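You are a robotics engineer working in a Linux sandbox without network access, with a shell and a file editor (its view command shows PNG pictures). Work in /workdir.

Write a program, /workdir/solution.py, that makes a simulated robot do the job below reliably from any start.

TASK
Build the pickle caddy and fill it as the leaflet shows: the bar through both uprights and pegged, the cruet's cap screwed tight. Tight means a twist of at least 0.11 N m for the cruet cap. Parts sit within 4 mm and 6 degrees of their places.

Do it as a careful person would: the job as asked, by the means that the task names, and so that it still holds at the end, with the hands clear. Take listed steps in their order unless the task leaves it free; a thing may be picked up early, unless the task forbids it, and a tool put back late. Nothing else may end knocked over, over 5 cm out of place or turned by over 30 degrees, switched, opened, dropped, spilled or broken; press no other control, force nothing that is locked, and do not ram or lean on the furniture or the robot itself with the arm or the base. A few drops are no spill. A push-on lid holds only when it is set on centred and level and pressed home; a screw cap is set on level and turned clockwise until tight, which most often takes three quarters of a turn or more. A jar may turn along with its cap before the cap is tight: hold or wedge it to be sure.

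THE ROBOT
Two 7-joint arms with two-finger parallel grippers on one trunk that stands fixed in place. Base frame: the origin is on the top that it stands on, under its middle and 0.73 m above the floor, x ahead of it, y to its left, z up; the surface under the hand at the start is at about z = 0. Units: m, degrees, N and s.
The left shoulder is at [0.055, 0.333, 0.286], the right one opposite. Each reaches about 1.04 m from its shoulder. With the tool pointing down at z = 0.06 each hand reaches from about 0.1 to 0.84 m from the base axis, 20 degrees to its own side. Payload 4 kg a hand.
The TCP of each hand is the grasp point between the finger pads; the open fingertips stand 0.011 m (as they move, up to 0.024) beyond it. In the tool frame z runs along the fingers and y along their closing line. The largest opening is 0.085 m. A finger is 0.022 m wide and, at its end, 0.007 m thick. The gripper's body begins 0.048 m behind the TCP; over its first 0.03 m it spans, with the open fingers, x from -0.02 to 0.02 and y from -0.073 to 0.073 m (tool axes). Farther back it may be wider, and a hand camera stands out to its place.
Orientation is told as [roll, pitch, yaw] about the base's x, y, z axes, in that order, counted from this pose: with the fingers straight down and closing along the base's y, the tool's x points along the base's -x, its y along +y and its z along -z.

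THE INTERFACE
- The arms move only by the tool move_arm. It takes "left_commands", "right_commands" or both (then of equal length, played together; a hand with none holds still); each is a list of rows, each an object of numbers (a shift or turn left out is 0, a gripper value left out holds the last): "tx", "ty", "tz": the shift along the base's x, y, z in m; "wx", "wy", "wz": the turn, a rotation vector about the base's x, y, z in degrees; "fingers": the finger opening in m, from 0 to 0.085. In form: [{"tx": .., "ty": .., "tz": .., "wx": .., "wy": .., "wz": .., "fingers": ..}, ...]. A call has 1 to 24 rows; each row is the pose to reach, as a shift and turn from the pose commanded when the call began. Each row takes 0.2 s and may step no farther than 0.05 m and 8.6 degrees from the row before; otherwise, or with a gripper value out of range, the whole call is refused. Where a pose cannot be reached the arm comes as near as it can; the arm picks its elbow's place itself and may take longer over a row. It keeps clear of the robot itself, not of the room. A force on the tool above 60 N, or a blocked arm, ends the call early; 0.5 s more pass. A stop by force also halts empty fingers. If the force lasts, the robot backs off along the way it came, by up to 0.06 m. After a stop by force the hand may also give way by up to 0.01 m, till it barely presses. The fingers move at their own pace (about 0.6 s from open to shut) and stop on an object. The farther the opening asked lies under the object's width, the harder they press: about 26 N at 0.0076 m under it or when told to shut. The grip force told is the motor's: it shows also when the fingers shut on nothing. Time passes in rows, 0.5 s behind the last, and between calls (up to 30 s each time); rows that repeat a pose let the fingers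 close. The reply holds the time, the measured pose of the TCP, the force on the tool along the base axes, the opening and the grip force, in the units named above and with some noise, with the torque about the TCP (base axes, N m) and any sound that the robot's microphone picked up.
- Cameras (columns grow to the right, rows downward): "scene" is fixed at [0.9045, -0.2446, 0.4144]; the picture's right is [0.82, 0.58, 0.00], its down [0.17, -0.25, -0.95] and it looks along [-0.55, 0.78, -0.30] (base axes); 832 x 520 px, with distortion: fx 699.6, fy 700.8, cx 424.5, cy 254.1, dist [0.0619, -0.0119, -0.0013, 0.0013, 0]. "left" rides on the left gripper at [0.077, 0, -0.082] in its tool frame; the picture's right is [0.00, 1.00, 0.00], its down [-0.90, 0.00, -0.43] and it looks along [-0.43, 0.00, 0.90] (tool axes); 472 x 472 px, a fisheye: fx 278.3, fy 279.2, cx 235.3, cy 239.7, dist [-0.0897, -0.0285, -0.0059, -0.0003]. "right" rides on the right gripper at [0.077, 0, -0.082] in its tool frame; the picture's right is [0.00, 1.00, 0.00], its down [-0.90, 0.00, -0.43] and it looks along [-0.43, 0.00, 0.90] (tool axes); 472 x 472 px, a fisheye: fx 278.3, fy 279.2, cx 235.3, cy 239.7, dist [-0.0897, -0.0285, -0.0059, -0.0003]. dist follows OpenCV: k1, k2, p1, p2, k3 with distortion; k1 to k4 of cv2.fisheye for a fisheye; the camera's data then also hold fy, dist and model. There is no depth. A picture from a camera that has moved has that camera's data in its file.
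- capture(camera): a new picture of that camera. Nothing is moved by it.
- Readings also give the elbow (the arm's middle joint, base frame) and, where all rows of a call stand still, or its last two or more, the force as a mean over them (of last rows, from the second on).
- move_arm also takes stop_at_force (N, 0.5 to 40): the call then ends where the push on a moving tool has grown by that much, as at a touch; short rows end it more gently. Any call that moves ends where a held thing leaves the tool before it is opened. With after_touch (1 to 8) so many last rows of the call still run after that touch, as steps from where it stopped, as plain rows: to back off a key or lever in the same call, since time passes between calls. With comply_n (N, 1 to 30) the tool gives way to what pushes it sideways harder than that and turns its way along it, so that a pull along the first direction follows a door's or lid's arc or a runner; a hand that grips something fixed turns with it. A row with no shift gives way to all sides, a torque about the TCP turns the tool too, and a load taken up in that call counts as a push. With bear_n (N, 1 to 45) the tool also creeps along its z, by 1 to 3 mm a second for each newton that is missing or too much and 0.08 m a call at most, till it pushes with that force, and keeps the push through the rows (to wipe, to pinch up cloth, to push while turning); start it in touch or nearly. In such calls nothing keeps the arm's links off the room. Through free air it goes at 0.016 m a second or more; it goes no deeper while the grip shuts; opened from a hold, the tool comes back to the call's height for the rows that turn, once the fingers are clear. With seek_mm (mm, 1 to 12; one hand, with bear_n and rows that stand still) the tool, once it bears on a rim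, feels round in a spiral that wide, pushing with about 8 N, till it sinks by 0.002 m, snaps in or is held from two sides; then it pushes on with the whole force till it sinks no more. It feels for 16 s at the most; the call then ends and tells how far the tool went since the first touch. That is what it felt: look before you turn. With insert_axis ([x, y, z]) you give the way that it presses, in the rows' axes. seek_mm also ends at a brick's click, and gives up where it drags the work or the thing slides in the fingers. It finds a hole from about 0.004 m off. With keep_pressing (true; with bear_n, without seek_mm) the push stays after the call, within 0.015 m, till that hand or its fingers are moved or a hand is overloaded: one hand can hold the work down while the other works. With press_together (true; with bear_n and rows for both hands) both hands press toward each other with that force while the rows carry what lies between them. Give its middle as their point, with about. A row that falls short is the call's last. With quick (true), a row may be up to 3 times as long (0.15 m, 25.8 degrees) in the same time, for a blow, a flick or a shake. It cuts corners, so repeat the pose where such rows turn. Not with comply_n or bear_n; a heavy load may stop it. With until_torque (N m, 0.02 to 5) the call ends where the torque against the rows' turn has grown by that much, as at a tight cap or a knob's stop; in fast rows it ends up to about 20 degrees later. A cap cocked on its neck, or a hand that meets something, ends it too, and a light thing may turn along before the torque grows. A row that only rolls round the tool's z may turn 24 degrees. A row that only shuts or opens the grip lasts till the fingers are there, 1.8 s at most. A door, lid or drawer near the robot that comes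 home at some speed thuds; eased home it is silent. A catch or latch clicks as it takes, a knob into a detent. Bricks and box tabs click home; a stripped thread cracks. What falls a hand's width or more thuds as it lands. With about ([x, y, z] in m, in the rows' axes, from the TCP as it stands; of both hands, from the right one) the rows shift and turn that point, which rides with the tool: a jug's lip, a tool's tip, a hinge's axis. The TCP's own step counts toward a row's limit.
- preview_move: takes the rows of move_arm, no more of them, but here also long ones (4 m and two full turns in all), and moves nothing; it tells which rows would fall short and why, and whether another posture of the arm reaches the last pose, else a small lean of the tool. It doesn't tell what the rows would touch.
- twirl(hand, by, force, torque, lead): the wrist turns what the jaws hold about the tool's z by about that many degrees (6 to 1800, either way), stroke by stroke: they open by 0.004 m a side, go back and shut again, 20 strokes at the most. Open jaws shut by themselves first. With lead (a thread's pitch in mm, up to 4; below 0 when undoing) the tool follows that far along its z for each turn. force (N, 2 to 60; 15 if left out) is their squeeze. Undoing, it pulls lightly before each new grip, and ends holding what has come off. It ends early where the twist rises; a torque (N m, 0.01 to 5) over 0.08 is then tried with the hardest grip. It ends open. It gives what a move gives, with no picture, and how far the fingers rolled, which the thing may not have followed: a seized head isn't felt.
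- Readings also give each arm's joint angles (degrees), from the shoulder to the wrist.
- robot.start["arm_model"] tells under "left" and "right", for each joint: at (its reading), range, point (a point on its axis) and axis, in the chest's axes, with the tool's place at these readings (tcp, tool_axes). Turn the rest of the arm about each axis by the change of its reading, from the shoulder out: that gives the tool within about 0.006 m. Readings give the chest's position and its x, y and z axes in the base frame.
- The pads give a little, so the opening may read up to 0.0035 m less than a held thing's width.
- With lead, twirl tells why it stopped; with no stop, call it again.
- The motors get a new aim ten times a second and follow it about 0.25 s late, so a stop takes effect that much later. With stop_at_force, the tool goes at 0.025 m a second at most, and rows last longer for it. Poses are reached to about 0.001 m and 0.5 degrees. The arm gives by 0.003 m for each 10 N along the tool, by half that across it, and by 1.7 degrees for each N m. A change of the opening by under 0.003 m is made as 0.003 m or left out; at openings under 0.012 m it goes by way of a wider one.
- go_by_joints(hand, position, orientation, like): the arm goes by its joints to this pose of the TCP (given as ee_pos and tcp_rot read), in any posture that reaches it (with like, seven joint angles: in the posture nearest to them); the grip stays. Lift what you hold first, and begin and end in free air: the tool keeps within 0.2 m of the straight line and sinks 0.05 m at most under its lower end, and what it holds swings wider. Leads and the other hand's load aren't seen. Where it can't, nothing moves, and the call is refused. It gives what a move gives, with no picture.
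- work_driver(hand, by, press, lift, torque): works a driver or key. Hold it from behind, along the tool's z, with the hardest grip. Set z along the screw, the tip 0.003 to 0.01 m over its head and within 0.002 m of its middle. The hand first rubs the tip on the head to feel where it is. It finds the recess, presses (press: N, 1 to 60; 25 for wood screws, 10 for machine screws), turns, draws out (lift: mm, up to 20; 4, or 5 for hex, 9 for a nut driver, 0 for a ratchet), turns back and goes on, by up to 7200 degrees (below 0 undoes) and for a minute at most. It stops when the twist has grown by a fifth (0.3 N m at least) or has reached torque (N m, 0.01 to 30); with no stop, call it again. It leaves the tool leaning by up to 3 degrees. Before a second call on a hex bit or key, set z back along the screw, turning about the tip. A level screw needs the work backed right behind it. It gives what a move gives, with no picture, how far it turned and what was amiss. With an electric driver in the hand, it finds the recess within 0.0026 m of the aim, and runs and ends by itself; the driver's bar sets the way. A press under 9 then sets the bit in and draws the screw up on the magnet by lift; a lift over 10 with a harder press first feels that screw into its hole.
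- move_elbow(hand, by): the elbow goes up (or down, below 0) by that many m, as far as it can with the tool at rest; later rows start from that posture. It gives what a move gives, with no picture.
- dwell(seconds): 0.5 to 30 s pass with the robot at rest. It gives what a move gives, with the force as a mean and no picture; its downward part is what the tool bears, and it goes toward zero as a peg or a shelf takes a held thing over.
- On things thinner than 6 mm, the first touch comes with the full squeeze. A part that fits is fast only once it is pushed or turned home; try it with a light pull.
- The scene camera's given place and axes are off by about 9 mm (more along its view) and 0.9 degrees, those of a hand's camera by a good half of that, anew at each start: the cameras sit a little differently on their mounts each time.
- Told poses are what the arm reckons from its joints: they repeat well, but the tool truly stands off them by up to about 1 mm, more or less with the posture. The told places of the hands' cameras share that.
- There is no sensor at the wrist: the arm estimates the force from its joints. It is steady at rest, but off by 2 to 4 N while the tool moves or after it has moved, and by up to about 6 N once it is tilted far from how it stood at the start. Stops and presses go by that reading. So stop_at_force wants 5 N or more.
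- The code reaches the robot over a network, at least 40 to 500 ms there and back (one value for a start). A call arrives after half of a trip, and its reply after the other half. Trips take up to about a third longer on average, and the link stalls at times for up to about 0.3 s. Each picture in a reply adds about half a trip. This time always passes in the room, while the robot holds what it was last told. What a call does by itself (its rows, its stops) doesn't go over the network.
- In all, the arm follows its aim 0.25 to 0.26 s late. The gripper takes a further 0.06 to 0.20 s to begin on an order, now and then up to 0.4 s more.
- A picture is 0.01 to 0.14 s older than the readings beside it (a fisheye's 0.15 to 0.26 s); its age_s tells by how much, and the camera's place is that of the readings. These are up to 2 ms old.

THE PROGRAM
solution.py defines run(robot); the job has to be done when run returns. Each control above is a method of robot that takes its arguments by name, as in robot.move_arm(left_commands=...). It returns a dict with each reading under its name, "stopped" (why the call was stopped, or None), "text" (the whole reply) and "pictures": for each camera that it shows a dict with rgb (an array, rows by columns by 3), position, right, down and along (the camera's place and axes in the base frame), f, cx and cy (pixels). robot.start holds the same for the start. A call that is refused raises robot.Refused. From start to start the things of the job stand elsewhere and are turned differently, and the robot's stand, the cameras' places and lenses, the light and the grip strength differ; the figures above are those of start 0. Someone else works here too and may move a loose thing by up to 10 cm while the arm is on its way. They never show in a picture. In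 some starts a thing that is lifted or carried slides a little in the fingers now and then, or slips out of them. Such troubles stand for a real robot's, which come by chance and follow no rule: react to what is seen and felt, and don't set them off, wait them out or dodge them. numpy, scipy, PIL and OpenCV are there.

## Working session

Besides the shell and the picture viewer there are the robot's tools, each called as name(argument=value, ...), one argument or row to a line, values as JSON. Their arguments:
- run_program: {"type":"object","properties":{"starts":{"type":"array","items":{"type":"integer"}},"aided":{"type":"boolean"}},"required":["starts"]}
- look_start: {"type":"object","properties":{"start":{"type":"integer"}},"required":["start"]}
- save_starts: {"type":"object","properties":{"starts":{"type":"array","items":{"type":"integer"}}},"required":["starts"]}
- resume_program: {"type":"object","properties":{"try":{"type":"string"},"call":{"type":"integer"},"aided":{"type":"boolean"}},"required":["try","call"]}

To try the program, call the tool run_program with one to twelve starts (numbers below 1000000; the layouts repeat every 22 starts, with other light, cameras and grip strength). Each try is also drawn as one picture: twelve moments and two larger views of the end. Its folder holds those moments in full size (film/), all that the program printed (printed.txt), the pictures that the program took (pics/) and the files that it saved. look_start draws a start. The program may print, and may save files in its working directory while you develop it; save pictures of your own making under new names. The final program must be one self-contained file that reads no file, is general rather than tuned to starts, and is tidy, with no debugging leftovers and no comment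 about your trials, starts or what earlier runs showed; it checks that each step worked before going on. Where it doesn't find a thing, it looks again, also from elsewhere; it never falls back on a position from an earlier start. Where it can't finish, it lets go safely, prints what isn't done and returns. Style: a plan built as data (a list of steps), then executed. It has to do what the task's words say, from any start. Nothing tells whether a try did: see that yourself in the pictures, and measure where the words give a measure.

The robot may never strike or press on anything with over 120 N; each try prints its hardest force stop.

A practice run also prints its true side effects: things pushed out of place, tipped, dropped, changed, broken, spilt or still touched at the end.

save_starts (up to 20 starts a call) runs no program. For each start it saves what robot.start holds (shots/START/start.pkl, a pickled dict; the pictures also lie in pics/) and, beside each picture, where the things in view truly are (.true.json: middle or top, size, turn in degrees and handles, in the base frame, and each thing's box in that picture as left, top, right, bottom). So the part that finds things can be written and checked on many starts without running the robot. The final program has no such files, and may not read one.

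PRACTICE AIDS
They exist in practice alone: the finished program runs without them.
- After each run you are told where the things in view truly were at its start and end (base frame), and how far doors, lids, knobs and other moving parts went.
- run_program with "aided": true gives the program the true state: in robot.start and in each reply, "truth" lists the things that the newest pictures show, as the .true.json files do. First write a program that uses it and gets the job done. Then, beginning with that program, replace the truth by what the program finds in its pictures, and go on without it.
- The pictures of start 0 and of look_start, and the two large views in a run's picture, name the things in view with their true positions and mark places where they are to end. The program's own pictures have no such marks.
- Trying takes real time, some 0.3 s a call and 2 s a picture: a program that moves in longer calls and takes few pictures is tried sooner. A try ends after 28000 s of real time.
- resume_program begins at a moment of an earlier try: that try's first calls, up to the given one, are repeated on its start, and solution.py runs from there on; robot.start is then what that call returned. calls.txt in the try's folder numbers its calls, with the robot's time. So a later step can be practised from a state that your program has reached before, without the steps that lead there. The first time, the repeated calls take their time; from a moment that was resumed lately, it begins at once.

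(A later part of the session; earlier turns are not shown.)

```bash
cd /workdir; grep -n "==== " runs/030_start62/log.txt | cut -c1-150 | tail -30; cat src/70_steps.py
```

```text
52:==== STEP upright 1 call 35 t56
87:==== DONE upright 1 t124
88:==== STEP upright 2 call 60 t124
123:==== DONE upright 2 t165
124:==== STEP white crock call 85 t165
159:==== DONE white crock t208
160:==== STEP blue crock call 110 t208
195:==== DONE blue crock t250
196:==== STEP white lid call 135 t250
257:==== DONE white lid t321
258:==== STEP blue lid call 181 t321
294:==== DONE blue lid t363
295:==== STEP cruet call 207 t363
331:==== DONE cruet t407
332:==== STEP cap call 233 t407
587:==== DONE cap t726
588:==== STEP shaker call 441 t726
623:==== DONE shaker t774
624:==== STEP bar call 466 t774
723:==== DONE bar t879
724:==== STEP peg 1 call 537 t879
1222:==== FAILED peg 1 t1327


# ---------------------------------------------------------------- putting a part into its seat

HOVER = 8 * MM
NUDGES = np.array([(0, 0), (0, 0), (1.7, 0), (-1.7, 0), (0, 1.7), (0, -1.7), (3.4, 0), (-3.4, 0)]) * MM


@dataclass
class Step:
    """What is done with a part: its place (mm) on another part, how deep (mm) that lies, and the push home (N)."""
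    action: callable
    part: str
    on: str
    place: tuple
    depth: float = 0.0
    push: float = 0.0

    def seat(self, worker):
        return worker.things[self.on].pose @ frame(np.multiply(self.place, MM))


def see_bar(worker, views, lengthwise):
    """Fits the bar, which lies loose in the windows and may have slid so far (mm) along them."""
    bar = worker.things["bar"]
    belief = Belief(bar.pose, (lengthwise, 1, 0.01), (0.01, 0.01, 0.3), bar.pose[:3, :3])
    fit(bar, views, belief, worker.others(bar), (5, 3, 2, 2))
    worker.note_seat(bar)


def aim(worker, step):
    """After a fresh look: the tool's pose that has the load in its seat."""
    view = worker.look_at_base() if step.on in PARTS else worker.look()
    worker.check_load(view)
    if step.on == "bar":
        see_bar(worker, [view], 0.01)  # the peg hides the end of the bar, so only its sides tell
    return worker.tool_for(step.seat(worker))


def insert(worker, step):
    """Lowers the load into its seat; where it lands on the rim, it tries again a little to the side."""
    depth = step.depth * MM
    for ahead, aside in NUDGES:
        for _ in range(2):
            goal = aim(worker, step)
            offset = worker.arm.pose[:3, 3] - goal[:3, 3]
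            if norm(offset[:2]) < 6 * MM and offset[2] > depth + 2 * MM:
                break
            worker.travel(shifted(goal, (depth + HOVER) * Z))
        goal = shifted(goal, ahead * np.cross(Z, goal[:3, 1]) + aside * goal[:3, 1])
        worker.move(shifted(goal, (depth + 3 * MM) * Z), 5 * MM, stop_at_force=TOUCH + 2)
        worker.move(shifted(goal, -2 * MM * Z), 2 * MM, stop_at_force=TOUCH)
        deep_enough = max((depth - worker.slide) / 2, 3 * MM)
        if deep_enough < worker.arm.pose[2, 3] - goal[2, 3] < depth - 3 * MM:
            worker.move(shifted(goal, -2 * MM * Z), 2 * MM, stop_at_force=TOUCH)
        if worker.arm.pose[2, 3] - goal[2, 3] < deep_enough:
            return
        worker.move(shifted(goal, (depth + HOVER) * Z), 10 * MM)
    raise Trouble(f"the {step.part} did not go into its seat")


def lies_at(thing, pose):
    """Whether the thing is at the pose, or a little deeper, as a cap is that has been turned."""
    seated = thing.at(aligned(thing, pose))
    offset, angle = thing.centre - seated.centre, gap_between(seated.pose, thing.pose)[1]
    return norm(offset[:2]) < 3 * MM and -9 * MM < offset[2] < 3 * MM and angle < 5 * DEG


def is_seated(worker, step, views):
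    """Whether the views show the part in its seat."""
    thing = worker.things[step.part]
    thing.pose = aligned(thing, step.seat(worker))
    seen = thing.at(thing.pose)
    score = fit(seen, views, Belief(thing.pose, (0.5, 0.5, 0.5), (0.5, 0.5, 0.5)), worker.others(thing))
    return score >= 0.33 and lies_at(seen, thing.pose)


def check_seat(worker, step):
    """Makes sure that the part is in its seat; in doubt it looks from other sides."""
    thing = worker.things[step.part]
    worker.seats.pop(step.part, None)
    if not (is_seated(worker, step, [worker.look_at_base()]) or is_seated(worker, step, worker.look_at(thing))):
        raise Trouble(f"the {thing.name} does not sit in its seat")
    worker.note_seat(thing)


def bring(worker, step, views):
    worker.fetch(worker.things[step.part], views, step.seat(worker), step.depth * MM + SAG)
    insert(worker, step)
    if step.push:
        worker.press(step.push, [worker.arm.pose] * 4)
    worker.ease_off()
    worker.let_go()


def put_in(worker, step):
    """Puts the part into its seat. One that has fallen over is first stood in its rack again, if it has one."""
    views, rack = worker.inspect(step.part), f"rack of {step.part}"
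    thing = worker.things[step.part]
    if lies_at(thing, step.seat(worker)):
        worker.note_seat(thing)
        return
    if rack in worker.things and tilt_of(thing.pose) > 45 * DEG:
        bring(worker, Step(bring, step.part, rack, (0, 0, 0), depth=16), views)
        views = worker.inspect(step.part)
    bring(worker, step, views)
    check_seat(worker, step)


def put_peg_in(worker, step):
    """Looks closely at the end of the bar, and puts the peg into the hole there."""
    views = worker.look_at(Thing("peg", PEG, pose=step.seat(worker)))
    worker.see_base(views)
    see_bar(worker, views, 3)
    put_in(worker, step)


# ---------------------------------------------------------------- screwing the cap on

THREAD_LENGTH, THREAD_PITCH = 6.5 * MM, 3 * MM
CAP_GRIP = Grip((0, 0, 9), 5, 32)
TIGHT = 0.125


def free_stroke(worker, cap_pose):
    """The tool's pose on the cap from which it can turn farthest clockwise, and how far."""
    others = [thing for thing in worker.things.values() if thing.name not in ("cap", "cruet")]
    step, tools = 5, [frame(cap_pose[:3, 3]) @ CAP_GRIP.tool(-spin, 0) for spin in range(0, 360, 5)]
    costs = [strain(tool) if gaps(hand_points(tool, 42 * MM), others).min() > 3 * MM else np.inf for tool in tools]
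    offers = [(np.roll(costs, -first)[:count + 1].max() - count / 2, first, count)
              for first in range(len(tools)) for count in range(6, 19)]
    cost, first, count = min(offers)
    if cost == np.inf:
        raise Trouble("there is no room to turn the cap")
    return tools[first], count * step * DEG


def turn_cap(worker, start, angle, push, wedge=0.0):
    """One stroke: takes the cap, bears on it and turns it clockwise; gives the twist that it bore at the end.

    Bearing down keeps the cruet from turning along, and leaning it by the wedge jams it in its well.
    """
    arm, cap = worker.arm, worker.things["cap"]

    def grasp():
        return frame(carry(cap.pose, CAP_GRIP.tool(0, 0)[:3, 3]), start[:3, :3])

    worker.move(grasp(), 10 * MM)
    if not worker.see_base([worker.look()]):
        worker.find_base()
        worker.travel(backed(grasp(), 35 * MM))
    worker.move(grasp(), 10 * MM)
    worker.close_on(cap, CAP_GRIP)
    worker.note_seat(cap)
    foot = worker.things["cruet"].pose[:3, 3] + 9 * MM * Z
    worker.move(shifted(turned(arm.pose, turn(-wedge * worker.base.pose[:3, 0]), foot), -0.3 * MM * push * Z))
    worker.press(push, [arm.pose] * 2 + line(arm.pose, arm.pose @ frame(rotation=turn(angle * Z))))
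    loaded = arm.torque[2]
    worker.ease_off()
    twist = loaded - arm.torque[2]
    worker.let_go(0)
    return twist


def screw_on(worker, step):
    """Sets the cap on, runs it down its thread, and tightens it till two strokes have met the full twist."""
    def risen(rise):
        return replace(step, place=np.add(step.place, max(rise, 0) / MM * Z))

    def note_cap(rise):
        worker.things[step.part].pose = risen(rise).seat(worker)
        worker.note_seat(worker.things[step.part])

    def known_rise():
        return worker.things[step.part].pose[2, 3] - step.seat(worker)[2, 3]

    if step.part in worker.seats:
        check_seat(worker, risen(known_rise()))
    else:
        put_in(worker, replace(risen(THREAD_LENGTH), push=TOUCH))
    rise, twists = known_rise(), []
    start, angle = free_stroke(worker, step.seat(worker))
    worker.travel(backed(start, 40 * MM), 42 * MM)
    while rise > 0.7 * MM:
        turn_cap(worker, start, angle, 9)
        rise -= THREAD_PITCH * angle / (2 * np.pi)
        note_cap(rise)
    while len(twists) < 12 and sum(twist >= TIGHT for twist in twists) < 2:
        twists.append(turn_cap(worker, start, min(angle, 45 * DEG), step.push, min(3 + len(twists), 6) * DEG))
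        note_cap(0)
    worker.move(backed(worker.arm.pose, APPROACH), 15 * MM)
    check_seat(worker, step)
    if max(twists) < TIGHT:
        print("not done: the cap is screwed down, but was not felt to be tight")


# ---------------------------------------------------------------- threading the bar

BAR_END, OUTER_FACE, INNER_FACE = 125 * MM, 93 * MM, 83 * MM
BALANCED = BAR_END - SLOT_X * MM
BAR_GRIP = Grip((24, 0, 0), 5, 16, (180,))
HALF_TURN = frame(rotation=turn(np.pi * Z))
WINDOW_NUDGES = np.array([(0, 0), (0, 1.5), (0, -1.5), (1.5, 0), (-1.5, 0), (0, 3), (0, -3), (1.5, 1.5), (-1.5, -1.5),
                          (-1.5, 1.5), (1.5, -1.5), (0, 4.5), (0, -4.5)]) * MM


def window_line(worker, direction):
    """The pose midway between the two windows whose x runs through them, about in that direction."""
    middle = worker.base.pose @ frame((6 + WINDOW_Z) * MM * Z)
    return middle if middle[:3, 0] @ direction > 0 else middle @ HALF_TURN


def bar_with_tip_at(worker, direction, tip):
    return window_line(worker, direction) @ frame((tip - BAR_END) * X)


def tip_place(worker, direction):
    """How far along the line of the windows the bar's leading end is."""
    return local(window_line(worker, direction), worker.things["bar"].centre)[0] + BAR_END


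def enter_window(worker, direction, face):
    """Pushes the bar's tip into the window in that face; where it butts, it tries again a little off."""
    for aside, up in WINDOW_NUDGES:
        view = worker.look()
        worker.see_base([view])
        worker.check_load(view)
        pivot = window_line(worker, direction) @ frame((face - 2 * SLOT_X * MM) * X)
        nudge = swing(pivot[:3, 0], pivot[:3, :3] @ (2 * SLOT_X * MM, aside, up))
        bars = [bar_with_tip_at(worker, direction, face + depth * MM) for depth in (-6, -3, 16)]
        before, near, within = (worker.tool_for(turned(bar, nudge, pivot[:3, 3])) for bar in bars)
        worker.move(before, 10 * MM)
        worker.move(near)
        worker.move(within, 2 * MM, stop_at_force=6)
        worker.see_base([worker.look()])
        if tip_place(worker, direction) > face + 12.5 * MM:
            worker.note_seat(worker.load)
            return True
        worker.move(shifted(worker.arm.pose, -14 * MM * pivot[:3, 0]), 4 * MM)
    return False


def slide_bar(worker, direction, tip):
    """Slides the bar along the windows till its tip is there."""
    for _ in range(3):
        goal = worker.tool_for(bar_with_tip_at(worker, direction, tip))
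        worker.move(goal, 5 * MM, stop_at_force=9)
        worker.see_base([worker.look()])
        if abs(tip_place(worker, direction) - tip) < 1.2 * MM:
            return


def rest_bar(worker):
    """Leaves the bar lying on the sills."""
    bar = worker.load
    worker.move(shifted(worker.arm.pose, -0.5 * MM * Z))
    worker.note_seat(bar)
    worker.let_go()


def ways_to_thread(worker, pose):
    """The ways to bring the bar from that pose to a window: the hold, the bar's pose for it and the direction."""
    bar, ways = worker.things["bar"], []
    others = worker.others(bar)
    for lying, direction in itertools.product((pose, pose @ HALF_TURN), np.outer((1, -1), worker.base.pose[:3, 0])):
        entry = bar_with_tip_at(worker, direction, -OUTER_FACE - 8 * MM)
        room = gaps(carry(entry @ frame(-10 * MM * X), BAR.skin), others).min()
        hold = room > 8 * MM and find_hold(bar.at(lying), [entry], others, [BAR_GRIP], worker.failed_takes, 32)
        if hold and strain(shifted(hold.leave, 135 * MM * direction)) < np.inf:
            ways.append((hold, lying, direction))
    return sorted(ways, key=lambda way: way[0].cost)


def start_bar(worker):
    """Takes the bar from the table and pushes it through the first window till it balances there."""
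    for _ in range(3):
        views, bar = worker.inspect("bar"), worker.things["bar"]
        ways = ways_to_thread(worker, bar.pose)
        if ways:
            break
        worker.set_right(bar, views, lambda pose: ways_to_thread(worker, pose))
    else:
        raise Trouble("there is no way to bring the bar to a window")
    hold, bar.pose, direction = ways[0]
    worker.take(bar, hold, views)
    worker.carry_to(hold.leave)
    worker.look_at_base()
    worker.travel(worker.tool_for(bar_with_tip_at(worker, direction, -OUTER_FACE - 8 * MM)))
    if not enter_window(worker, direction, -OUTER_FACE):
        raise Trouble("the bar does not go into the first window")
    slide_bar(worker, direction, BALANCED)
    rest_bar(worker)


def find_resting_bar(worker):
    """Fits the bar where it was left in the windows, level or tipped either way; gives the views."""
    bar = worker.things["bar"]
    views = worker.look_at(bar)
    worker.see_base(views)
    windows = aligned(bar, window_line(worker, X))
    along = local(windows, bar.centre)[0]
    sill, resting = carry(windows, np.sign(along) * SLOT_X * MM * X), windows @ frame((along, 0, -0.5 * MM))
    trials = [bar.at(turned(resting, turn(pitch * DEG * resting[:3, 1]), sill)) for pitch in (0, -5, 5)]
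    scores = [fit(trial, views, Belief(trial.pose, (3, 0.2, 0.01), (0.01, leeway, 3), trial.pose[:3, :3], sill),
                  worker.others(bar), (9, 6, 4, 2.5, 2)) - 0.03 * leeway for trial, leeway in zip(trials, (0.01, 2, 2))]
    if max(scores) < SEEN:
        del worker.seats["bar"]
        raise Trouble("the bar is no longer in the window")
    bar.pose = trials[np.argmax(scores)].pose
    worker.note_seat(bar)
    return views


def centre_bar(worker, views):
    """Takes the bar between the uprights and slides it on through the second window to the middle."""
    bar = worker.things["bar"]
    direction = worker.base.centre - bar.centre
    direction, goal = window_line(worker, direction)[:3, 0], aligned(bar, window_line(worker, direction))
    along = local(bar.pose, (bar.centre + goal[:3, 3]) / 2)[0] / MM
    grips = [Grip((along, 0, 0), 5, 16, (0,)), Grip((-along, 0, 0), 5, 16, (180,))]
    hold = find_hold(bar, [goal], worker.others(bar), grips, worker.failed_takes, 20)
    if not hold:
        raise Trouble("the bar cannot be reached between the uprights")
    worker.take(bar, hold, views)
    worker.note_seat(bar)
    through = tip_place(worker, direction) > OUTER_FACE
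    if not through:
        worker.move(worker.tool_for(bar_with_tip_at(worker, direction, tip_place(worker, direction))), 3 * MM)
        slide_bar(worker, direction, INNER_FACE - 8 * MM)
        through = enter_window(worker, direction, INNER_FACE)
    slide_bar(worker, direction, BAR_END if through else BALANCED)
    rest_bar(worker)


def thread_bar(worker, step):
    if step.part not in worker.seats:
        start_bar(worker)
    for _ in range(5):
        views = find_resting_bar(worker)
        if norm(worker.things[step.part].centre - step.seat(worker)[:3, 3]) < 2 * MM:
            return
        centre_bar(worker, views)
    raise Trouble("the bar does not come to the middle")


# ---------------------------------------------------------------- the job, in the leaflet's order

PLAN = [
    Step(put_in, "upright 1", "base", (-SLOT_X, 0, 6), depth=18, push=14),
    Step(put_in, "upright 2", "base", (SLOT_X, 0, 6), depth=18, push=14),
    Step(put_in, "white crock", "base", (*WELLS["white crock"][:2], 6), depth=18, push=10),
    Step(put_in, "blue crock", "base", (*WELLS["blue crock"][:2], 6), depth=18, push=10),
    Step(put_in, "white lid", "white crock", (0, 0, 46), depth=6, push=30),
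    Step(put_in, "blue lid", "blue crock", (0, 0, 46), depth=6, push=30),
    Step(put_in, "cruet", "base", (*WELLS["cruet"][:2], 6), depth=18, push=10),
    Step(screw_on, "cap", "cruet", (0, 0, 62), depth=5.5, push=15),
    Step(put_in, "shaker", "base", (*WELLS["shaker"][:2], 6), depth=18, push=10),
    Step(thread_bar, "bar", "base", (0, 0, 130)),
    Step(put_peg_in, "peg 1", "bar", (-PEG_X, 0, -14), depth=22),
    Step(put_peg_in, "peg 2", "bar", (PEG_X, 0, -14), depth=22),
]


def carry_out(worker, step, tries=5):
    """Does one step, starting it afresh after a trouble; tells whether it is done."""
    worker.failed_takes.clear()
    for attempt in range(tries):
        try:
            if attempt:
                worker.recover()
            worker.find_strays()
            step.action(worker, step)
            return True
        except (Trouble, worker.robot.Refused) as trouble:
            print(f"{step.part}: {trouble}")
    return False


def review(worker):
    """Looks the caddy over; gives the steps whose parts have left their seats. A part vouches for what it sits on."""
    views, undone, vouched = worker.find_base(), [], {step.on for step in PLAN}
    for step in (step for step in PLAN if step.part not in vouched):
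        if not (is_seated(worker, step, views) or is_seated(worker, step, worker.look_at(worker.things[step.part]))):
            del worker.seats[step.part]
            undone.append(step)
    return undone


def run(robot):
    worker, to_do = Worker(robot), list(PLAN)
    try:
        worker.survey()
        for _ in range(2):
            while to_do and carry_out(worker, to_do[0]):
                to_do.pop(0)
            if to_do:
                break
            to_do = review(worker)
            if not to_do:
                break
    except (Trouble, robot.Refused) as trouble:
        print(trouble)
    worker.withdraw()
    print("not done: " + ", ".join(step.part for step in to_do) if to_do else "the caddy is built and filled")
```

```bash
cd /workdir; export OMP_NUM_THREADS=1 OPENBLAS_NUM_THREADS=1; cat lg.sh; awk '/==== STEP bar/{f=1} f' runs/030_start62/log.txt | cut -c1-220 | head -150
```

```text
#!/bin/bash
# lg.sh RUN FROMPATTERN NLINES [full]
f=$(ls -d /workdir/runs/$1/log.txt 2>/dev/null || ls -d /workdir/runs/$1*/log.txt | head -1)
grep -m1 -A"$3" -e "$2" "$f" | { if [ -z "$4" ]; then grep -v "dwel\|capt"; else cat; fi; } | sed -E 's/ \(-?[0-9]+( -?[0-9]+){6}\)//; s/-0\.0+([ )])/0\1/g; s/([ (])0\.0+([ )])/\10\2/g' | cut -c1-${W:-190}
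==== STEP bar call 466 t774
FIND_STRAYS set()
  #467 move 6  t777 (214.5 664.8 160.3) (0.1 0.3 -109.8) F(0.0 -0.5 0.8) T(0.17 -0.07 -0.03) op43.2 (-47 20 24 115 -11 48 6) 
  #468 dwel 0 second=0.5 t778 (215.2 664.9 160.0) (0.1 0.2 -109.9) F(0.0 -0.5 0.8) T(0.17 -0.06 -0.03) op43.2 (-47 20 24 114 -10 48 6) 
  #469 capt
  #470 move 6  t780 (174.3 683.0 153.4) (13.4 -12.0 -71.7) F(0.1 -0.9 1.4) T(0.13 0.05 -0.01) op43.2 (-66 25 28 112 -33 58 3) 
  #471 dwel 0 second=0.5 t782 (174.5 682.9 153.3) (13.3 -12.0 -71.7) F(0.1 -1.0 1.5) T(0.15 0.08 -0.01) op43.2 (-66 25 28 112 -33 58 3) 
  #472 capt
LOCATE 0.57 bar (214.9 664.9 20.0) T0.0 err(-0.1 -0.1 -0.0) trueT0 yawerr-0.0 sc(60 26 52 34 39 48) cpu7
TAKE bar cost2.2 grip[24, 0, 0] tilt0 roll-26>-84
  #473 move 4  t791 (214.3 640.2 89.1) (0.2 -0.3 -90.8) F(-0.3 0.1 0.1) T(-0.02 0.01 0.08) op34.6 (-44 27 26 123 -21 34 -3) 
  #474 dwel 0 second=0.5 t792 (214.5 640.1 89.4) (0.3 -0.3 -90.7) F(-0.4 0.3 0.1) T(-0.02 0.05 0.06) op34.6 (-44 27 26 123 -21 34 -3) 
  #475 capt
  #476 move 1  t793 (214.0 640.9 79.5) (-0.1 0.1 -91.1) F(-0.6 -0.3 0.0) T(0.12 0.04 0.00) op34.6 (-45 28 26 124 -22 32 -2) 
  #477 move 8 stop_a=8 t796 (215.6 640.9 39.5) (-0.1 0.1 -91.2) F(0.5 -0.8 0.1) T(0.16 0.07 -0.02) op34.6 (-49 34 20 125 -27 25 2) 
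  #478 move 1  t797 (215.7 640.9 39.8) (0.0 0.1 -91.2) F(0.6 -0.7 0.4) T(0.08 0.07 0.00) op16.0 (-49 34 20 126 -27 25 2) 
TAKE bar (215.1 665.0 20.0) T0.0 err(0.1 -0.0 -0.0) trueT0 yawerr0.0 sc(83 64) cpu0
  #479 move 4  t798 (215.5 641.2 63.8) (0.0 0.1 -91.2) F(-0.4 -0.3 -0.7) T(0.19 -0.18 -0.07) op16.0 (-46 30 24 125 -24 29 -1) 
  #480 move 21  t804 (424.3 400.5 162.1) (0.0 0.0 -85.7) F(-0.8 -0.4 -0.1) T(0.13 -0.05 0.02) op16.0 (8 20 25 114 -11 49 -71) 
  #481 dwel 0 second=0.5 t805 (424.2 400.2 162.4) (0.0 0.0 -85.7) F(-0.8 -0.5 -0.3) T(0.14 -0.05 0.03) op16.0 (9 20 26 114 -11 49 -71) 
  #482 capt
SEE_BASE base (407.4 648.3 24.0) T0.0 err(0.4 0.3 -0.0) trueT0 yawerr0.2 sc(90) cpu0
  #483 move 6  t807 (426.6 398.7 161.4) (-0.2 0.1 -86.1) F(-0.4 -0.3 -0.4) T(0.11 -0.16 0.01) op16.0 (9 20 25 113 -11 49 -71) 
  #484 dwel 0 second=0.5 t808 (426.7 398.3 161.7) (-0.2 0.1 -86.2) F(-0.3 -0.3 -0.2) T(0.10 -0.14 0.01) op16.0 (9 20 25 113 -11 49 -71) 
  #485 capt
SEE_BASE base (407.4 648.4 24.0) T0.0 err(0.4 0.4 -0.0) trueT0 yawerr0.1 sc(90) cpu0
SEE_LOAD True slide10.3 bar (425.4 422.3 131.6) T0.2 err(0.4 0.3 -5.4) trueT4 yawerr-0.0 inhand(24.0 0.4 30.2)(0.1 0.0 -57.3) sc(57 61 62 58 57 32) cpu0
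  #486 move 2  t810 (424.8 400.8 172.9) (-0.2 0.1 -86.2) F(-0.2 -0.4 0.3) T(0.04 0.14 -0.01) op16.0 (9 19 26 113 -10 51 -72) 
  #487 move 1  t811 (425.5 403.7 172.6) (0.3 0.3 -85.6) F(-0.5 -0.2 0.7) T(0.00 -0.12 -0.01) op16.0 (9 19 26 113 -10 50 -72) 
  #488 move 10 stop_a=6 t814 (422.8 423.9 173.0) (0.1 0.0 -86.1) F(-0.3 -0.1 0.3) T(0.11 -0.02 0.00) op16.0 (6 19 26 112 -11 51 -68) 
  #489 dwel 0 second=0.5 t815 (422.8 423.6 173.1) (0.1 -0.1 -86.1) F(-0.4 -0.1 0.2) T(0.11 -0.02 0.00) op16.0 (6 19 26 112 -11 51 -68) 
  #490 capt
SEE_BASE base (407.4 648.5 24.0) T0.0 err(0.4 0.5 -0.0) trueT0 yawerr0.1 sc(92) cpu0
ENTER_WINDOW True tip -76.5 sc(61 62 58 57 32 92) cpu1
  #491 move 23 stop_a=9 t821 (414.4 535.9 171.7) (-0.2 0.1 -86.1) F(0.5 -2.1 -4.8) T(0.05 0.02 0.08) op16.0 (-10 24 28 106 -13 54 -50) 
  #492 dwel 0 second=0.5 t822 (414.5 535.8 171.9) (-0.2 0.2 -86.1) F(0.3 -1.8 -4.7) T(0.08 0.06 0.10) op16.0 (-10 24 28 106 -13 54 -50) 
  #493 capt
SEE_BASE base (407.2 651.4 24.0) T0.0 err(0.2 0.4 -0.0) trueT0 yawerr-0.2 sc(86) cpu0
  #494 move 1 stop_a=9 t823 (414.7 538.5 172.6) (0.1 0.0 -86.2) F(0.2 -3.4 -5.1) T(-0.04 -0.01 -0.13) op16.0 (-11 24 27 106 -14 54 -50) 
  #495 dwel 0 second=0.5 t824 (414.6 538.5 172.7) (0.2 0.0 -86.2) F(0.2 -3.2 -5.0) T(-0.03 -0.01 -0.13) op16.0 (-11 24 27 106 -14 54 -50) 
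  #496 capt
SEE_BASE base (407.2 651.7 24.0) T0.0 err(0.2 -0.3 -0.0) trueT0 yawerr-0.1 sc(85) cpu0
  #497 move 1 stop_a=9 t826 (414.7 540.5 172.5) (0.0 0.1 -86.3) F(-0.3 -3.5 -4.3) T(-0.05 -0.09 0.01) op16.0 (-11 24 28 106 -13 54 -50) 
  #498 dwel 0 second=0.5 t827 (414.9 540.7 172.7) (-0.1 0.2 -86.4) F(-0.3 -3.2 -3.7) T(-0.03 -0.07 -0.01) op16.0 (-11 24 28 105 -13 54 -50) 
  #499 capt
SEE_BASE base (407.1 652.4 24.0) T0.0 err(0.1 0.4 -0.0) trueT0 yawerr-0.3 sc(87) cpu0
SLIDE_BAR tip 37.1 bar (413.7 564.8 142.6) T0.1 err(-0.3 0.8 -2.4) trueT10 yawerr-0.2 sc(86 85 87) cpu0
  #500 move 1  t828 (414.6 541.4 172.7) (0.0 0.4 -86.3) F(0.1 -2.9 -2.0) T(0.09 -0.16 0.00) op16.0 (-11 24 28 106 -13 54 -50) 
  #501 move 1  t829 (414.1 542.3 172.9) (0.3 0.0 -86.3) F(-0.6 -0.2 -0.1) T(0.06 -0.13 -0.07) op25.3 (-11 24 27 106 -14 54 -49) 
  #502 move 4  t831 (413.8 542.2 222.2) (0.3 0.0 -86.3) F(0.9 0.2 -0.5) T(0.10 0.17 -0.16) op25.3 (-10 20 29 101 -11 62 -51) 
  #503 move 3  t833 (413.4 565.0 283.6) (-0.1 0.2 -90.1) F(-0.2 0.0 0.3) T(0.05 0.11 -0.15) op25.3 (-12 18 29 91 -9 73 -47) 
  #504 dwel 0 second=0.5 t834 (413.5 564.8 283.1) (-0.1 0.2 -90.1) F(-0.2 0.0 0.3) T(0.04 0.11 -0.14) op25.3 (-12 18 29 91 -9 73 -47) 
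  #505 capt
  #506 move 14  t838 (413.9 566.1 282.9) (0.0 0.0 169.9) F(-0.2 0.8 0.2) T(-0.08 -0.01 0.08) op25.3 (-26 17 10 90 -3 72 47) 
  #507 dwel 0 second=0.5 t839 (414.0 566.3 282.5) (-0.1 -0.1 169.9) F(0.1 0.8 0.3) T(-0.07 0.03 0.04) op25.3 (-26 17 10 90 -3 72 47) 
  #508 capt
SEE_BASE base (406.9 652.0 24.0) T0.0 err(-0.1 0.0 -0.0) trueT0 yawerr-0.2 sc(93) cpu0
FIND_RESTING_BAR bar (412.9 563.6 142.0) T7.6 err(-1.1 19.6 2.0) trueT8 yawerr-0.2 seat(-88.7 -0.0 130.0) sc(93 32 64 60) cpu1
TAKE bar cost0.2 grip[-44.0, 0.0, 0.0] tilt8 roll-61>-48
  #509 move 14  t844 (410.1 597.2 216.6) (-0.1 7.4 -86.0) F(0.3 -0.4 0.0) T(0.04 -0.04 0.09) op34.6 (-9 22 33 100 -7 57 -51) 
  #510 dwel 0 second=0.5 t845 (410.1 597.4 217.0) (-0.1 7.4 -86.1) F(0.2 -0.4 -0.1) T(0.03 -0.07 0.09) op34.6 (-9 22 33 100 -7 57 -51) 
  #511 capt
  #512 move 1  t846 (410.7 599.8 206.6) (-0.1 7.4 -86.1) F(-0.4 0.2 0.0) T(0.20 -0.18 0.10) op34.6 (-10 23 32 101 -7 55 -50) 
  #513 move 8 stop_a=8 t848 (409.4 604.3 166.7) (0.3 7.7 -86.1) F(0.5 -0.2 0.5) T(0.11 0.03 -0.02) op34.6 (-12 26 31 105 -10 48 -48) 
  #514 move 1  t850 (410.2 603.8 167.1) (0.0 8.1 -86.1) F(0.0 -0.3 -0.1) T(0.13 0.01 -0.03) op16.0 (-11 26 32 105 -9 48 -49) 
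TAKE bar (412.9 563.5 142.0) T7.6 err(-1.1 19.5 2.0) trueT8 yawerr-0.2 sc(59 62) cpu0
  #515 move 2  t851 (410.3 606.7 161.6) (0.1 0.3 -86.3) F(-0.1 -0.2 -0.3) T(0.13 -0.04 -0.06) op16.0 (-19 29 28 100 -16 55 -41) 
  #516 move 8 stop_a=9 t853 (406.3 645.7 162.4) (0.1 0.5 -86.2) F(-1.0 -1.5 0.8) T(0.32 -0.04 0.09) op16.0 (-24 31 28 96 -16 57 -37) 
  #517 dwel 0 second=0.5 t854 (406.3 645.7 162.2) (0.1 0.4 -86.2) F(-1.1 -1.4 0.8) T(0.27 -0.06 0.10) op16.0 (-24 31 27 96 -16 57 -37) 
  #518 capt
SEE_BASE base (407.0 652.8 24.0) T0.0 err(0.0 0.8 -0.0) trueT0 yawerr-0.3 sc(79) cpu0
SLIDE_BAR tip 74.5 bar (409.1 602.4 142.7) T0.2 err(-1.9 20.4 -0.3) trueT0 yawerr-0.3 sc(79) cpu0
  #519 dwel 0 second=0.5 t856 (406.3 645.7 162.1) (0.1 0.5 -86.2) F(-1.1 -1.4 0.8) T(0.28 -0.06 0.09) op16.0 (-24 31 27 96 -16 57 -37) 
  #520 capt
SEE_BASE base (407.0 652.9 24.0) T0.0 err(0.0 0.9 -0.0) trueT0 yawerr-0.3 sc(79) cpu0
SEE_LOAD True slide-0.0 bar (409.6 602.8 142.6) T0.1 err(-1.4 20.8 -0.4) trueT0 yawerr-0.3 inhand(-43.2 0.4 19.2)(0.5 -0.0 -57.3) sc(40 40 39 23 24 23) cpu0
  #521 move 1  t857 (407.3 647.6 162.1) (0.1 0.4 -86.2) F(-0.7 -1.3 0.7) T(0.31 -0.17 0.00) op16.0 (-24 31 27 96 -16 57 -36) 
  #522 move 1  t858 (406.7 650.8 162.7) (-0.1 1.0 -86.2) F(-0.3 -0.2 0.5) T(0.12 -0.05 0.11) op16.0 (-24 32 28 95 -16 57 -37) 
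  #523 move 10 stop_a=6 t861 (405.2 670.7 161.9) (0.1 0.5 -85.7) F(0.0 -0.1 -0.7) T(0.09 0.01 0.08) op16.0 (-27 33 27 93 -17 58 -35) 
  #524 dwel 0 second=0.5 t862 (405.3 670.4 161.8) (0.1 0.5 -85.8) F(0.1 0.0 -0.7) T(0.09 0.02 0.08) op16.0 (-27 33 27 93 -17 58 -35) 
  #525 capt
SEE_BASE base (407.0 652.7 24.0) T0.0 err(0.0 0.7 -0.0) trueT0 yawerr-0.3 sc(84) cpu0
ENTER_WINDOW True tip 99.8 sc(40 39 23 24 23 84) cpu0
  #526 move 6 stop_a=9 t864 (403.8 695.0 161.7) (-0.3 0.3 -86.3) F(0.0 -0.5 0.7) T(0.18 -0.06 0.07) op16.0 (-30 35 27 89 -17 60 -32) 
  #527 dwel 0 second=0.5 t866 (403.9 695.3 161.7) (-0.3 0.3 -86.3) F(-0.1 -0.6 0.5) T(0.22 -0.07 0.11) op16.0 (-30 35 27 89 -17 60 -32) 
  #528 capt
SEE_BASE base (407.0 651.8 24.0) T0.0 err(-0.0 -0.2 -0.0) trueT0 yawerr-0.5 sc(52 44 51 41 52 41) cpu2
SLIDE_BAR tip 125.5 bar (407.0 652.4 142.3) T0.4 err(-1.0 20.4 0.3) trueT0 yawerr-0.4 sc(52 44 51 41 52 41) cpu2
  #529 move 1  t868 (403.9 695.3 161.5) (-0.3 0.3 -86.3) F(0.0 -0.6 0.5) T(0.22 -0.07 0.12) op16.0 (-30 35 27 89 -17 60 -32) 
  #530 move 1  t870 (403.9 695.4 161.5) (-0.3 0.3 -86.3) F(0.0 -0.6 0.5) T(0.22 -0.06 0.12) op25.3 (-30 35 27 89 -17 60 -32) 
  #531 move 4  t871 (403.4 695.1 211.8) (-0.3 0.4 -86.3) F(-1.2 -0.8 0.2) T(0.24 -0.21 -0.13) op25.3 (-29 32 28 84 -15 68 -34) 
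  #532 move 4  t873 (407.5 651.7 281.7) (0.0 0.1 -89.8) F(0.2 0.8 -0.4) T(-0.02 0.05 -0.03) op25.3 (-25 25 28 82 -12 76 -37) 
  #533 dwel 0 second=0.5 t874 (407.5 651.9 281.2) (0.0 0.0 -89.8) F(0.2 0.9 -0.2) T(-0.06 0.06 -0.01) op25.3 (-25 25 28 82 -12 76 -37) 
  #534 capt
  #535 move 14  t878 (406.8 653.1 282.7) (0.0 -0.3 169.7) F(0.5 -0.7 0.8) T(0.15 0.09 -0.01) op25.3 (-39 24 6 81 -2 76 56) 
  #536 dwel 0 second=0.5 t879 (406.9 653.1 282.4) (0.0 -0.3 169.9) F(0.6 -0.6 0.9) T(0.15 0.09 -0.01) op25.3 (-39 24 6 81 -2 76 55) 
  #537 capt
SEE_BASE base (406.9 652.3 24.0) T0.0 err(-0.1 0.3 -0.0) trueT0 yawerr-0.2 sc(85) cpu0
FIND_RESTING_BAR bar (406.7 652.1 142.0) T0.0 err(-1.3 20.1 -0.0) trueT0 yawerr-0.2 seat(-0.1 0.2 130.0) sc(85 54 54 58) cpu1
==== DONE bar t879
==== STEP peg 1 call 537 t879
FIND_STRAYS set()
  #538 move 4  t882 (413.4 552.2 253.3) (0.3 0.1 169.9) F(-0.1 -0.2 0.2) T(0.09 -0.15 0.04) op25.3 (-30 18 4 95 -2 67 44) 
  #539 dwel 0 second=0.5 t883 (413.5 552.4 253.0) (0.3 0.0 169.9) F(0.0 0.0 0.1) T(0.06 -0.11 0.05) op25.3 (-30 18 4 95 -2 67 44) 
  #540 capt
  #541 move 11  t887 (412.9 552.3 253.3) (-0.2 0.2 -109.8) F(0.4 -0.8 -0.1) T(0.29 0.04 0.09) op25.3 (-18 18 20 96 -6 67 -32) 
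  #542 dwel 0 second=0.5 t888 (412.9 552.3 253.2) (-0.2 0.2 -109.9) F(0.5 -0.9 -0.1) T(0.32 0.05 0.10) op25.3 (-18 18 20 96 -6 67 -32) 
  #543 capt
SEE_BASE base (407.0 652.1 24.0) T0.0 err(-0.0 0.1 -0.0) trueT0 yawerr-0.2 sc(94) cpu0
SEE_BAR bar (406.7 651.9 142.0) T0.0 err(-1.3 19.9 -0.0) trueT0 yawerr-0.2 seat(-0.3 0.3 130.0) sc(70) cpu0
  #544 move 12  t892 (419.0 922.8 131.9) (7.2 16.4 -89.3) F(-0.5 -1.3 0.4) T(0.29 -0.15 0.03) op25.3 (-47 50 22 68 -19 48 -20) 
  #545 dwel 0 second=0.5 t893 (418.7 922.6 132.1) (7.1 16.5 -89.3) F(0.0 -1.0 0.2) T(0.22 -0.02 0.16) op25.3 (-47 50 22 68 -19 48 -20) 
  #546 capt
  #547 move 6  t895 (440.8 923.0 131.2) (-16.2 8.1 -130.9) F(-0.7 0.0 -0.2) T(0.11 -0.15 -0.08) op25.3 (-43 58 21 50 -2 65 4) 
  #548 dwel 0 second=0.5 t896 (440.6 922.9 131.7) (-16.1 8.3 -130.8) F(-0.7 -0.1 -0.2) T(0.10 -0.14 -0.04) op25.3 (-43 58 21 50 -3 65 4) 
  #549 capt
LOCATE 0.75 peg 1 (429.7 952.0 38.0) T0.1 err(-0.3 -0.0 0.0) trueT0 yawerr0.6 sc(78 75 15 12) cpu0
TAKE peg 1 cost6.0 grip[0, 0, 45] tilt10 roll-33>-70
  #550 move 6  t899 (430.0 940.2 124.4) (-0.3 10.0 -90.5) F(0.2 -0.6 0.3) T(0.06 0.07 0.02) op42.2 (-49 60 23 44 -16 70 -26) 
  #551 dwel 0 second=0.5 t900 (429.8 940.0 125.2) (0.0 10.3 -90.6) F(0.4 -0.9 0.1) T(0.13 0.05 0.13) op42.2 (-49 60 23 45 -16 69 -25) 
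  #552 capt
  #553 move 1  t902 (429.4 942.0 114.5) (0.0 10.3 -91.1) F(0.5 -0.4 -0.5) T(0.07 0.10 0.01) op42.2 (-49 60 23 46 -16 68 -25) 
  #554 move 8 stop_a=8 t904 (430.0 947.7 74.9) (0.0 10.2 -91.1) F(-0.1 0.3 -0.9) T(0.18 -0.04 0.16) op42.2 (-50 63 22 46 -16 64 -24) 
  #555 move 1  t906 (429.8 947.6 75.7) (0.0 10.2 -91.1) F(-0.2 0.5 -1.0) T(0.11 -0.09 0.09) op24.0 (-50 63 22 46 -16 64 -24) 
TAKE peg 1 (429.5 951.9 38.0) T0.4 err(-0.5 -0.1 0.0) trueT0 yawerr-0.2 sc(79 76) cpu0
  #556 move 5  t908 (429.1 948.6 99.5) (0.1 10.3 -91.1) F(0.3 0.0 0.3) T(-0.03 0.07 0.01) op24.0 (-50 62 22 44 -16 67 -25) 
  #557 move 16  t912 (414.0 548.1 235.3) (-0.3 10.2 -86.5) F(-0.5 0.0 0.4) T(0.05 -0.12 0.06) op24.0 (-0 17 32 103 0 58 -63) 
  #558 dwel 0 second=0.5 t913 (414.0 548.1 235.4) (-0.3 10.2 -86.5) F(-0.3 0.0 0.3) T(0.04 -0.09 0.01) op24.0 (-0 17 32 103 0 58 -63) 
  #559 capt
SEE_BASE base (406.9 652.4 24.0) T0.0 err(-0.1 0.4 -0.0) trueT0 yawerr-0.2 sc(90) cpu0
SEE_LOAD True slide-0.0 peg 1 (413.2 551.7 197.7) T0.6 err(-0.8 -0.3 -0.3) trueT1 yawerr-0.5 inhand(-7.5 -0.5 63.3)(9.8 0.1 -56.5) sc(51 31 31 31 22 13) cpu0
SEE_BAR bar (406.6 652.1 142.0) T0.0 err(-1.4 20.1 -0.0) trueT0 yawerr-0.2 seat(-0.3 0.3 130.0) sc(77) cpu0
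  #560 move 4 stop_a=9 t915 (413.8 549.1 216.5) (-0.1 9.7 -86.0) F(0.1 1.1 0.3) T(-0.12 -0.09 0.12) op24.0 (-1 19 32 105 -1 55 -62) 
  #561 move 14 stop_a=7 t917 (414.2 549.8 212.8) (-0.1 9.7 -86.0) F(0.5 0.0 1.3) T(0.13 0.04 0.21) op24.0 (-1 19 32 105 -2 54 -62) ["stopped in row 5 (left hand): the force on the tool changed by as much as was asked; th
  #562 move 1  t918 (412.9 548.3 221.1) (0.2 9.9 -86.3) F(0.8 0.4 -0.3) T(-0.01 0.10 -0.08) op24.0 (-1 18 32 105 -1 55 -62) 
  #563 dwel 0 second=0.5 t919 (413.0 548.6 221.1) (0.2 9.9 -86.3) F(0.7 0.2 -0.1) T(-0.04 0.11 -0.06) op24.0 (-1 18 32 105 -1 55 -62) 
  #564 capt
SEE_BASE base (406.9 652.7 24.0) T0.0 err(-0.1 0.7 -0.0) trueT0 yawerr-0.2 sc(89) cpu0
SEE_LOAD True slide-0.0 peg 1 (412.7 552.1 183.4) T0.1 err(-0.3 0.1 -0.6) trueT1 yawerr-0.4 inhand(-7.4 -0.3 63.4)(9.8 0.1 -56.5) sc(69) cpu0
SEE_BAR bar (406.6 652.5 142.0) T0.0 err(-1.4 20.5 -0.0) trueT0 yawerr-0.2 seat(-0.3 0.3 130.0) sc(79) cpu0
  #565 move 1 stop_a=9 t920 (413.9 548.9 216.9) (0.2 9.9 -86.2) F(0.7 0.5 0.7) T(-0.07 0.10 0.14) op24.0 (-1 19 32 105 -1 54 -62) 
  #566 move 14 stop_a=7 t922 (414.5 549.3 212.7) (0.2 9.9 -86.2) F(-0.1 1.0 1.3) T(-0.20 -0.06 0.05) op24.0 (-1 19 31 106 -1 53 -62) ["stopped in row 6 (left hand): the force on the tool changed by as much as was asked; 
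  #567 move 1  t923 (413.5 548.8 221.6) (0.1 9.3 -85.8) F(1.1 0.1 0.2) T(0.01 0.15 0.07) op24.0 (-2 18 32 104 -2 56 -62) 
  #568 dwel 0 second=0.5 t924 (412.7 549.3 221.4) (0.0 9.2 -85.8) F(0.3 0.2 0.2) T(-0.01 -0.05 0.04) op24.0 (-2 18 32 104 -2 56 -62) 
  #569 capt
SEE_BASE base (407.1 652.5 24.0) T0.0 err(0.1 0.5 -0.0) trueT0 yawerr-0.2 sc(86) cpu0
SEE_LOAD True slide-0.0 peg 1 (412.5 551.9 183.7) T0.6 err(-0.5 -0.1 -0.3) trueT1 yawerr0.1 inhand(-7.9 -0.0 63.3)(9.8 0.1 -56.5) sc(72) cpu0
SEE_BAR bar (406.6 652.2 142.0) T0.0 err(-1.4 20.2 -0.0) trueT0 yawerr-0.1 seat(-0.3 0.5 130.0) sc(80) cpu0
  #570 move 2 stop_a=9 t926 (413.6 550.8 216.6) (0.2 9.9 -85.8) F(0.1 -0.3 0.7) T(0.02 0.00 0.01) op24.0 (-1 19 32 105 -1 54 -62) 
  #571 move 14 stop_a=7 t927 (414.3 551.1 212.8) (0.2 9.9 -85.8) F(0.2 -0.4 1.4) T(0.04 0.05 0.05) op24.0 (-1 19 32 105 -1 53 -62) ["stopped in row 6 (left hand): the force on the tool changed by as much as was asked; th
```

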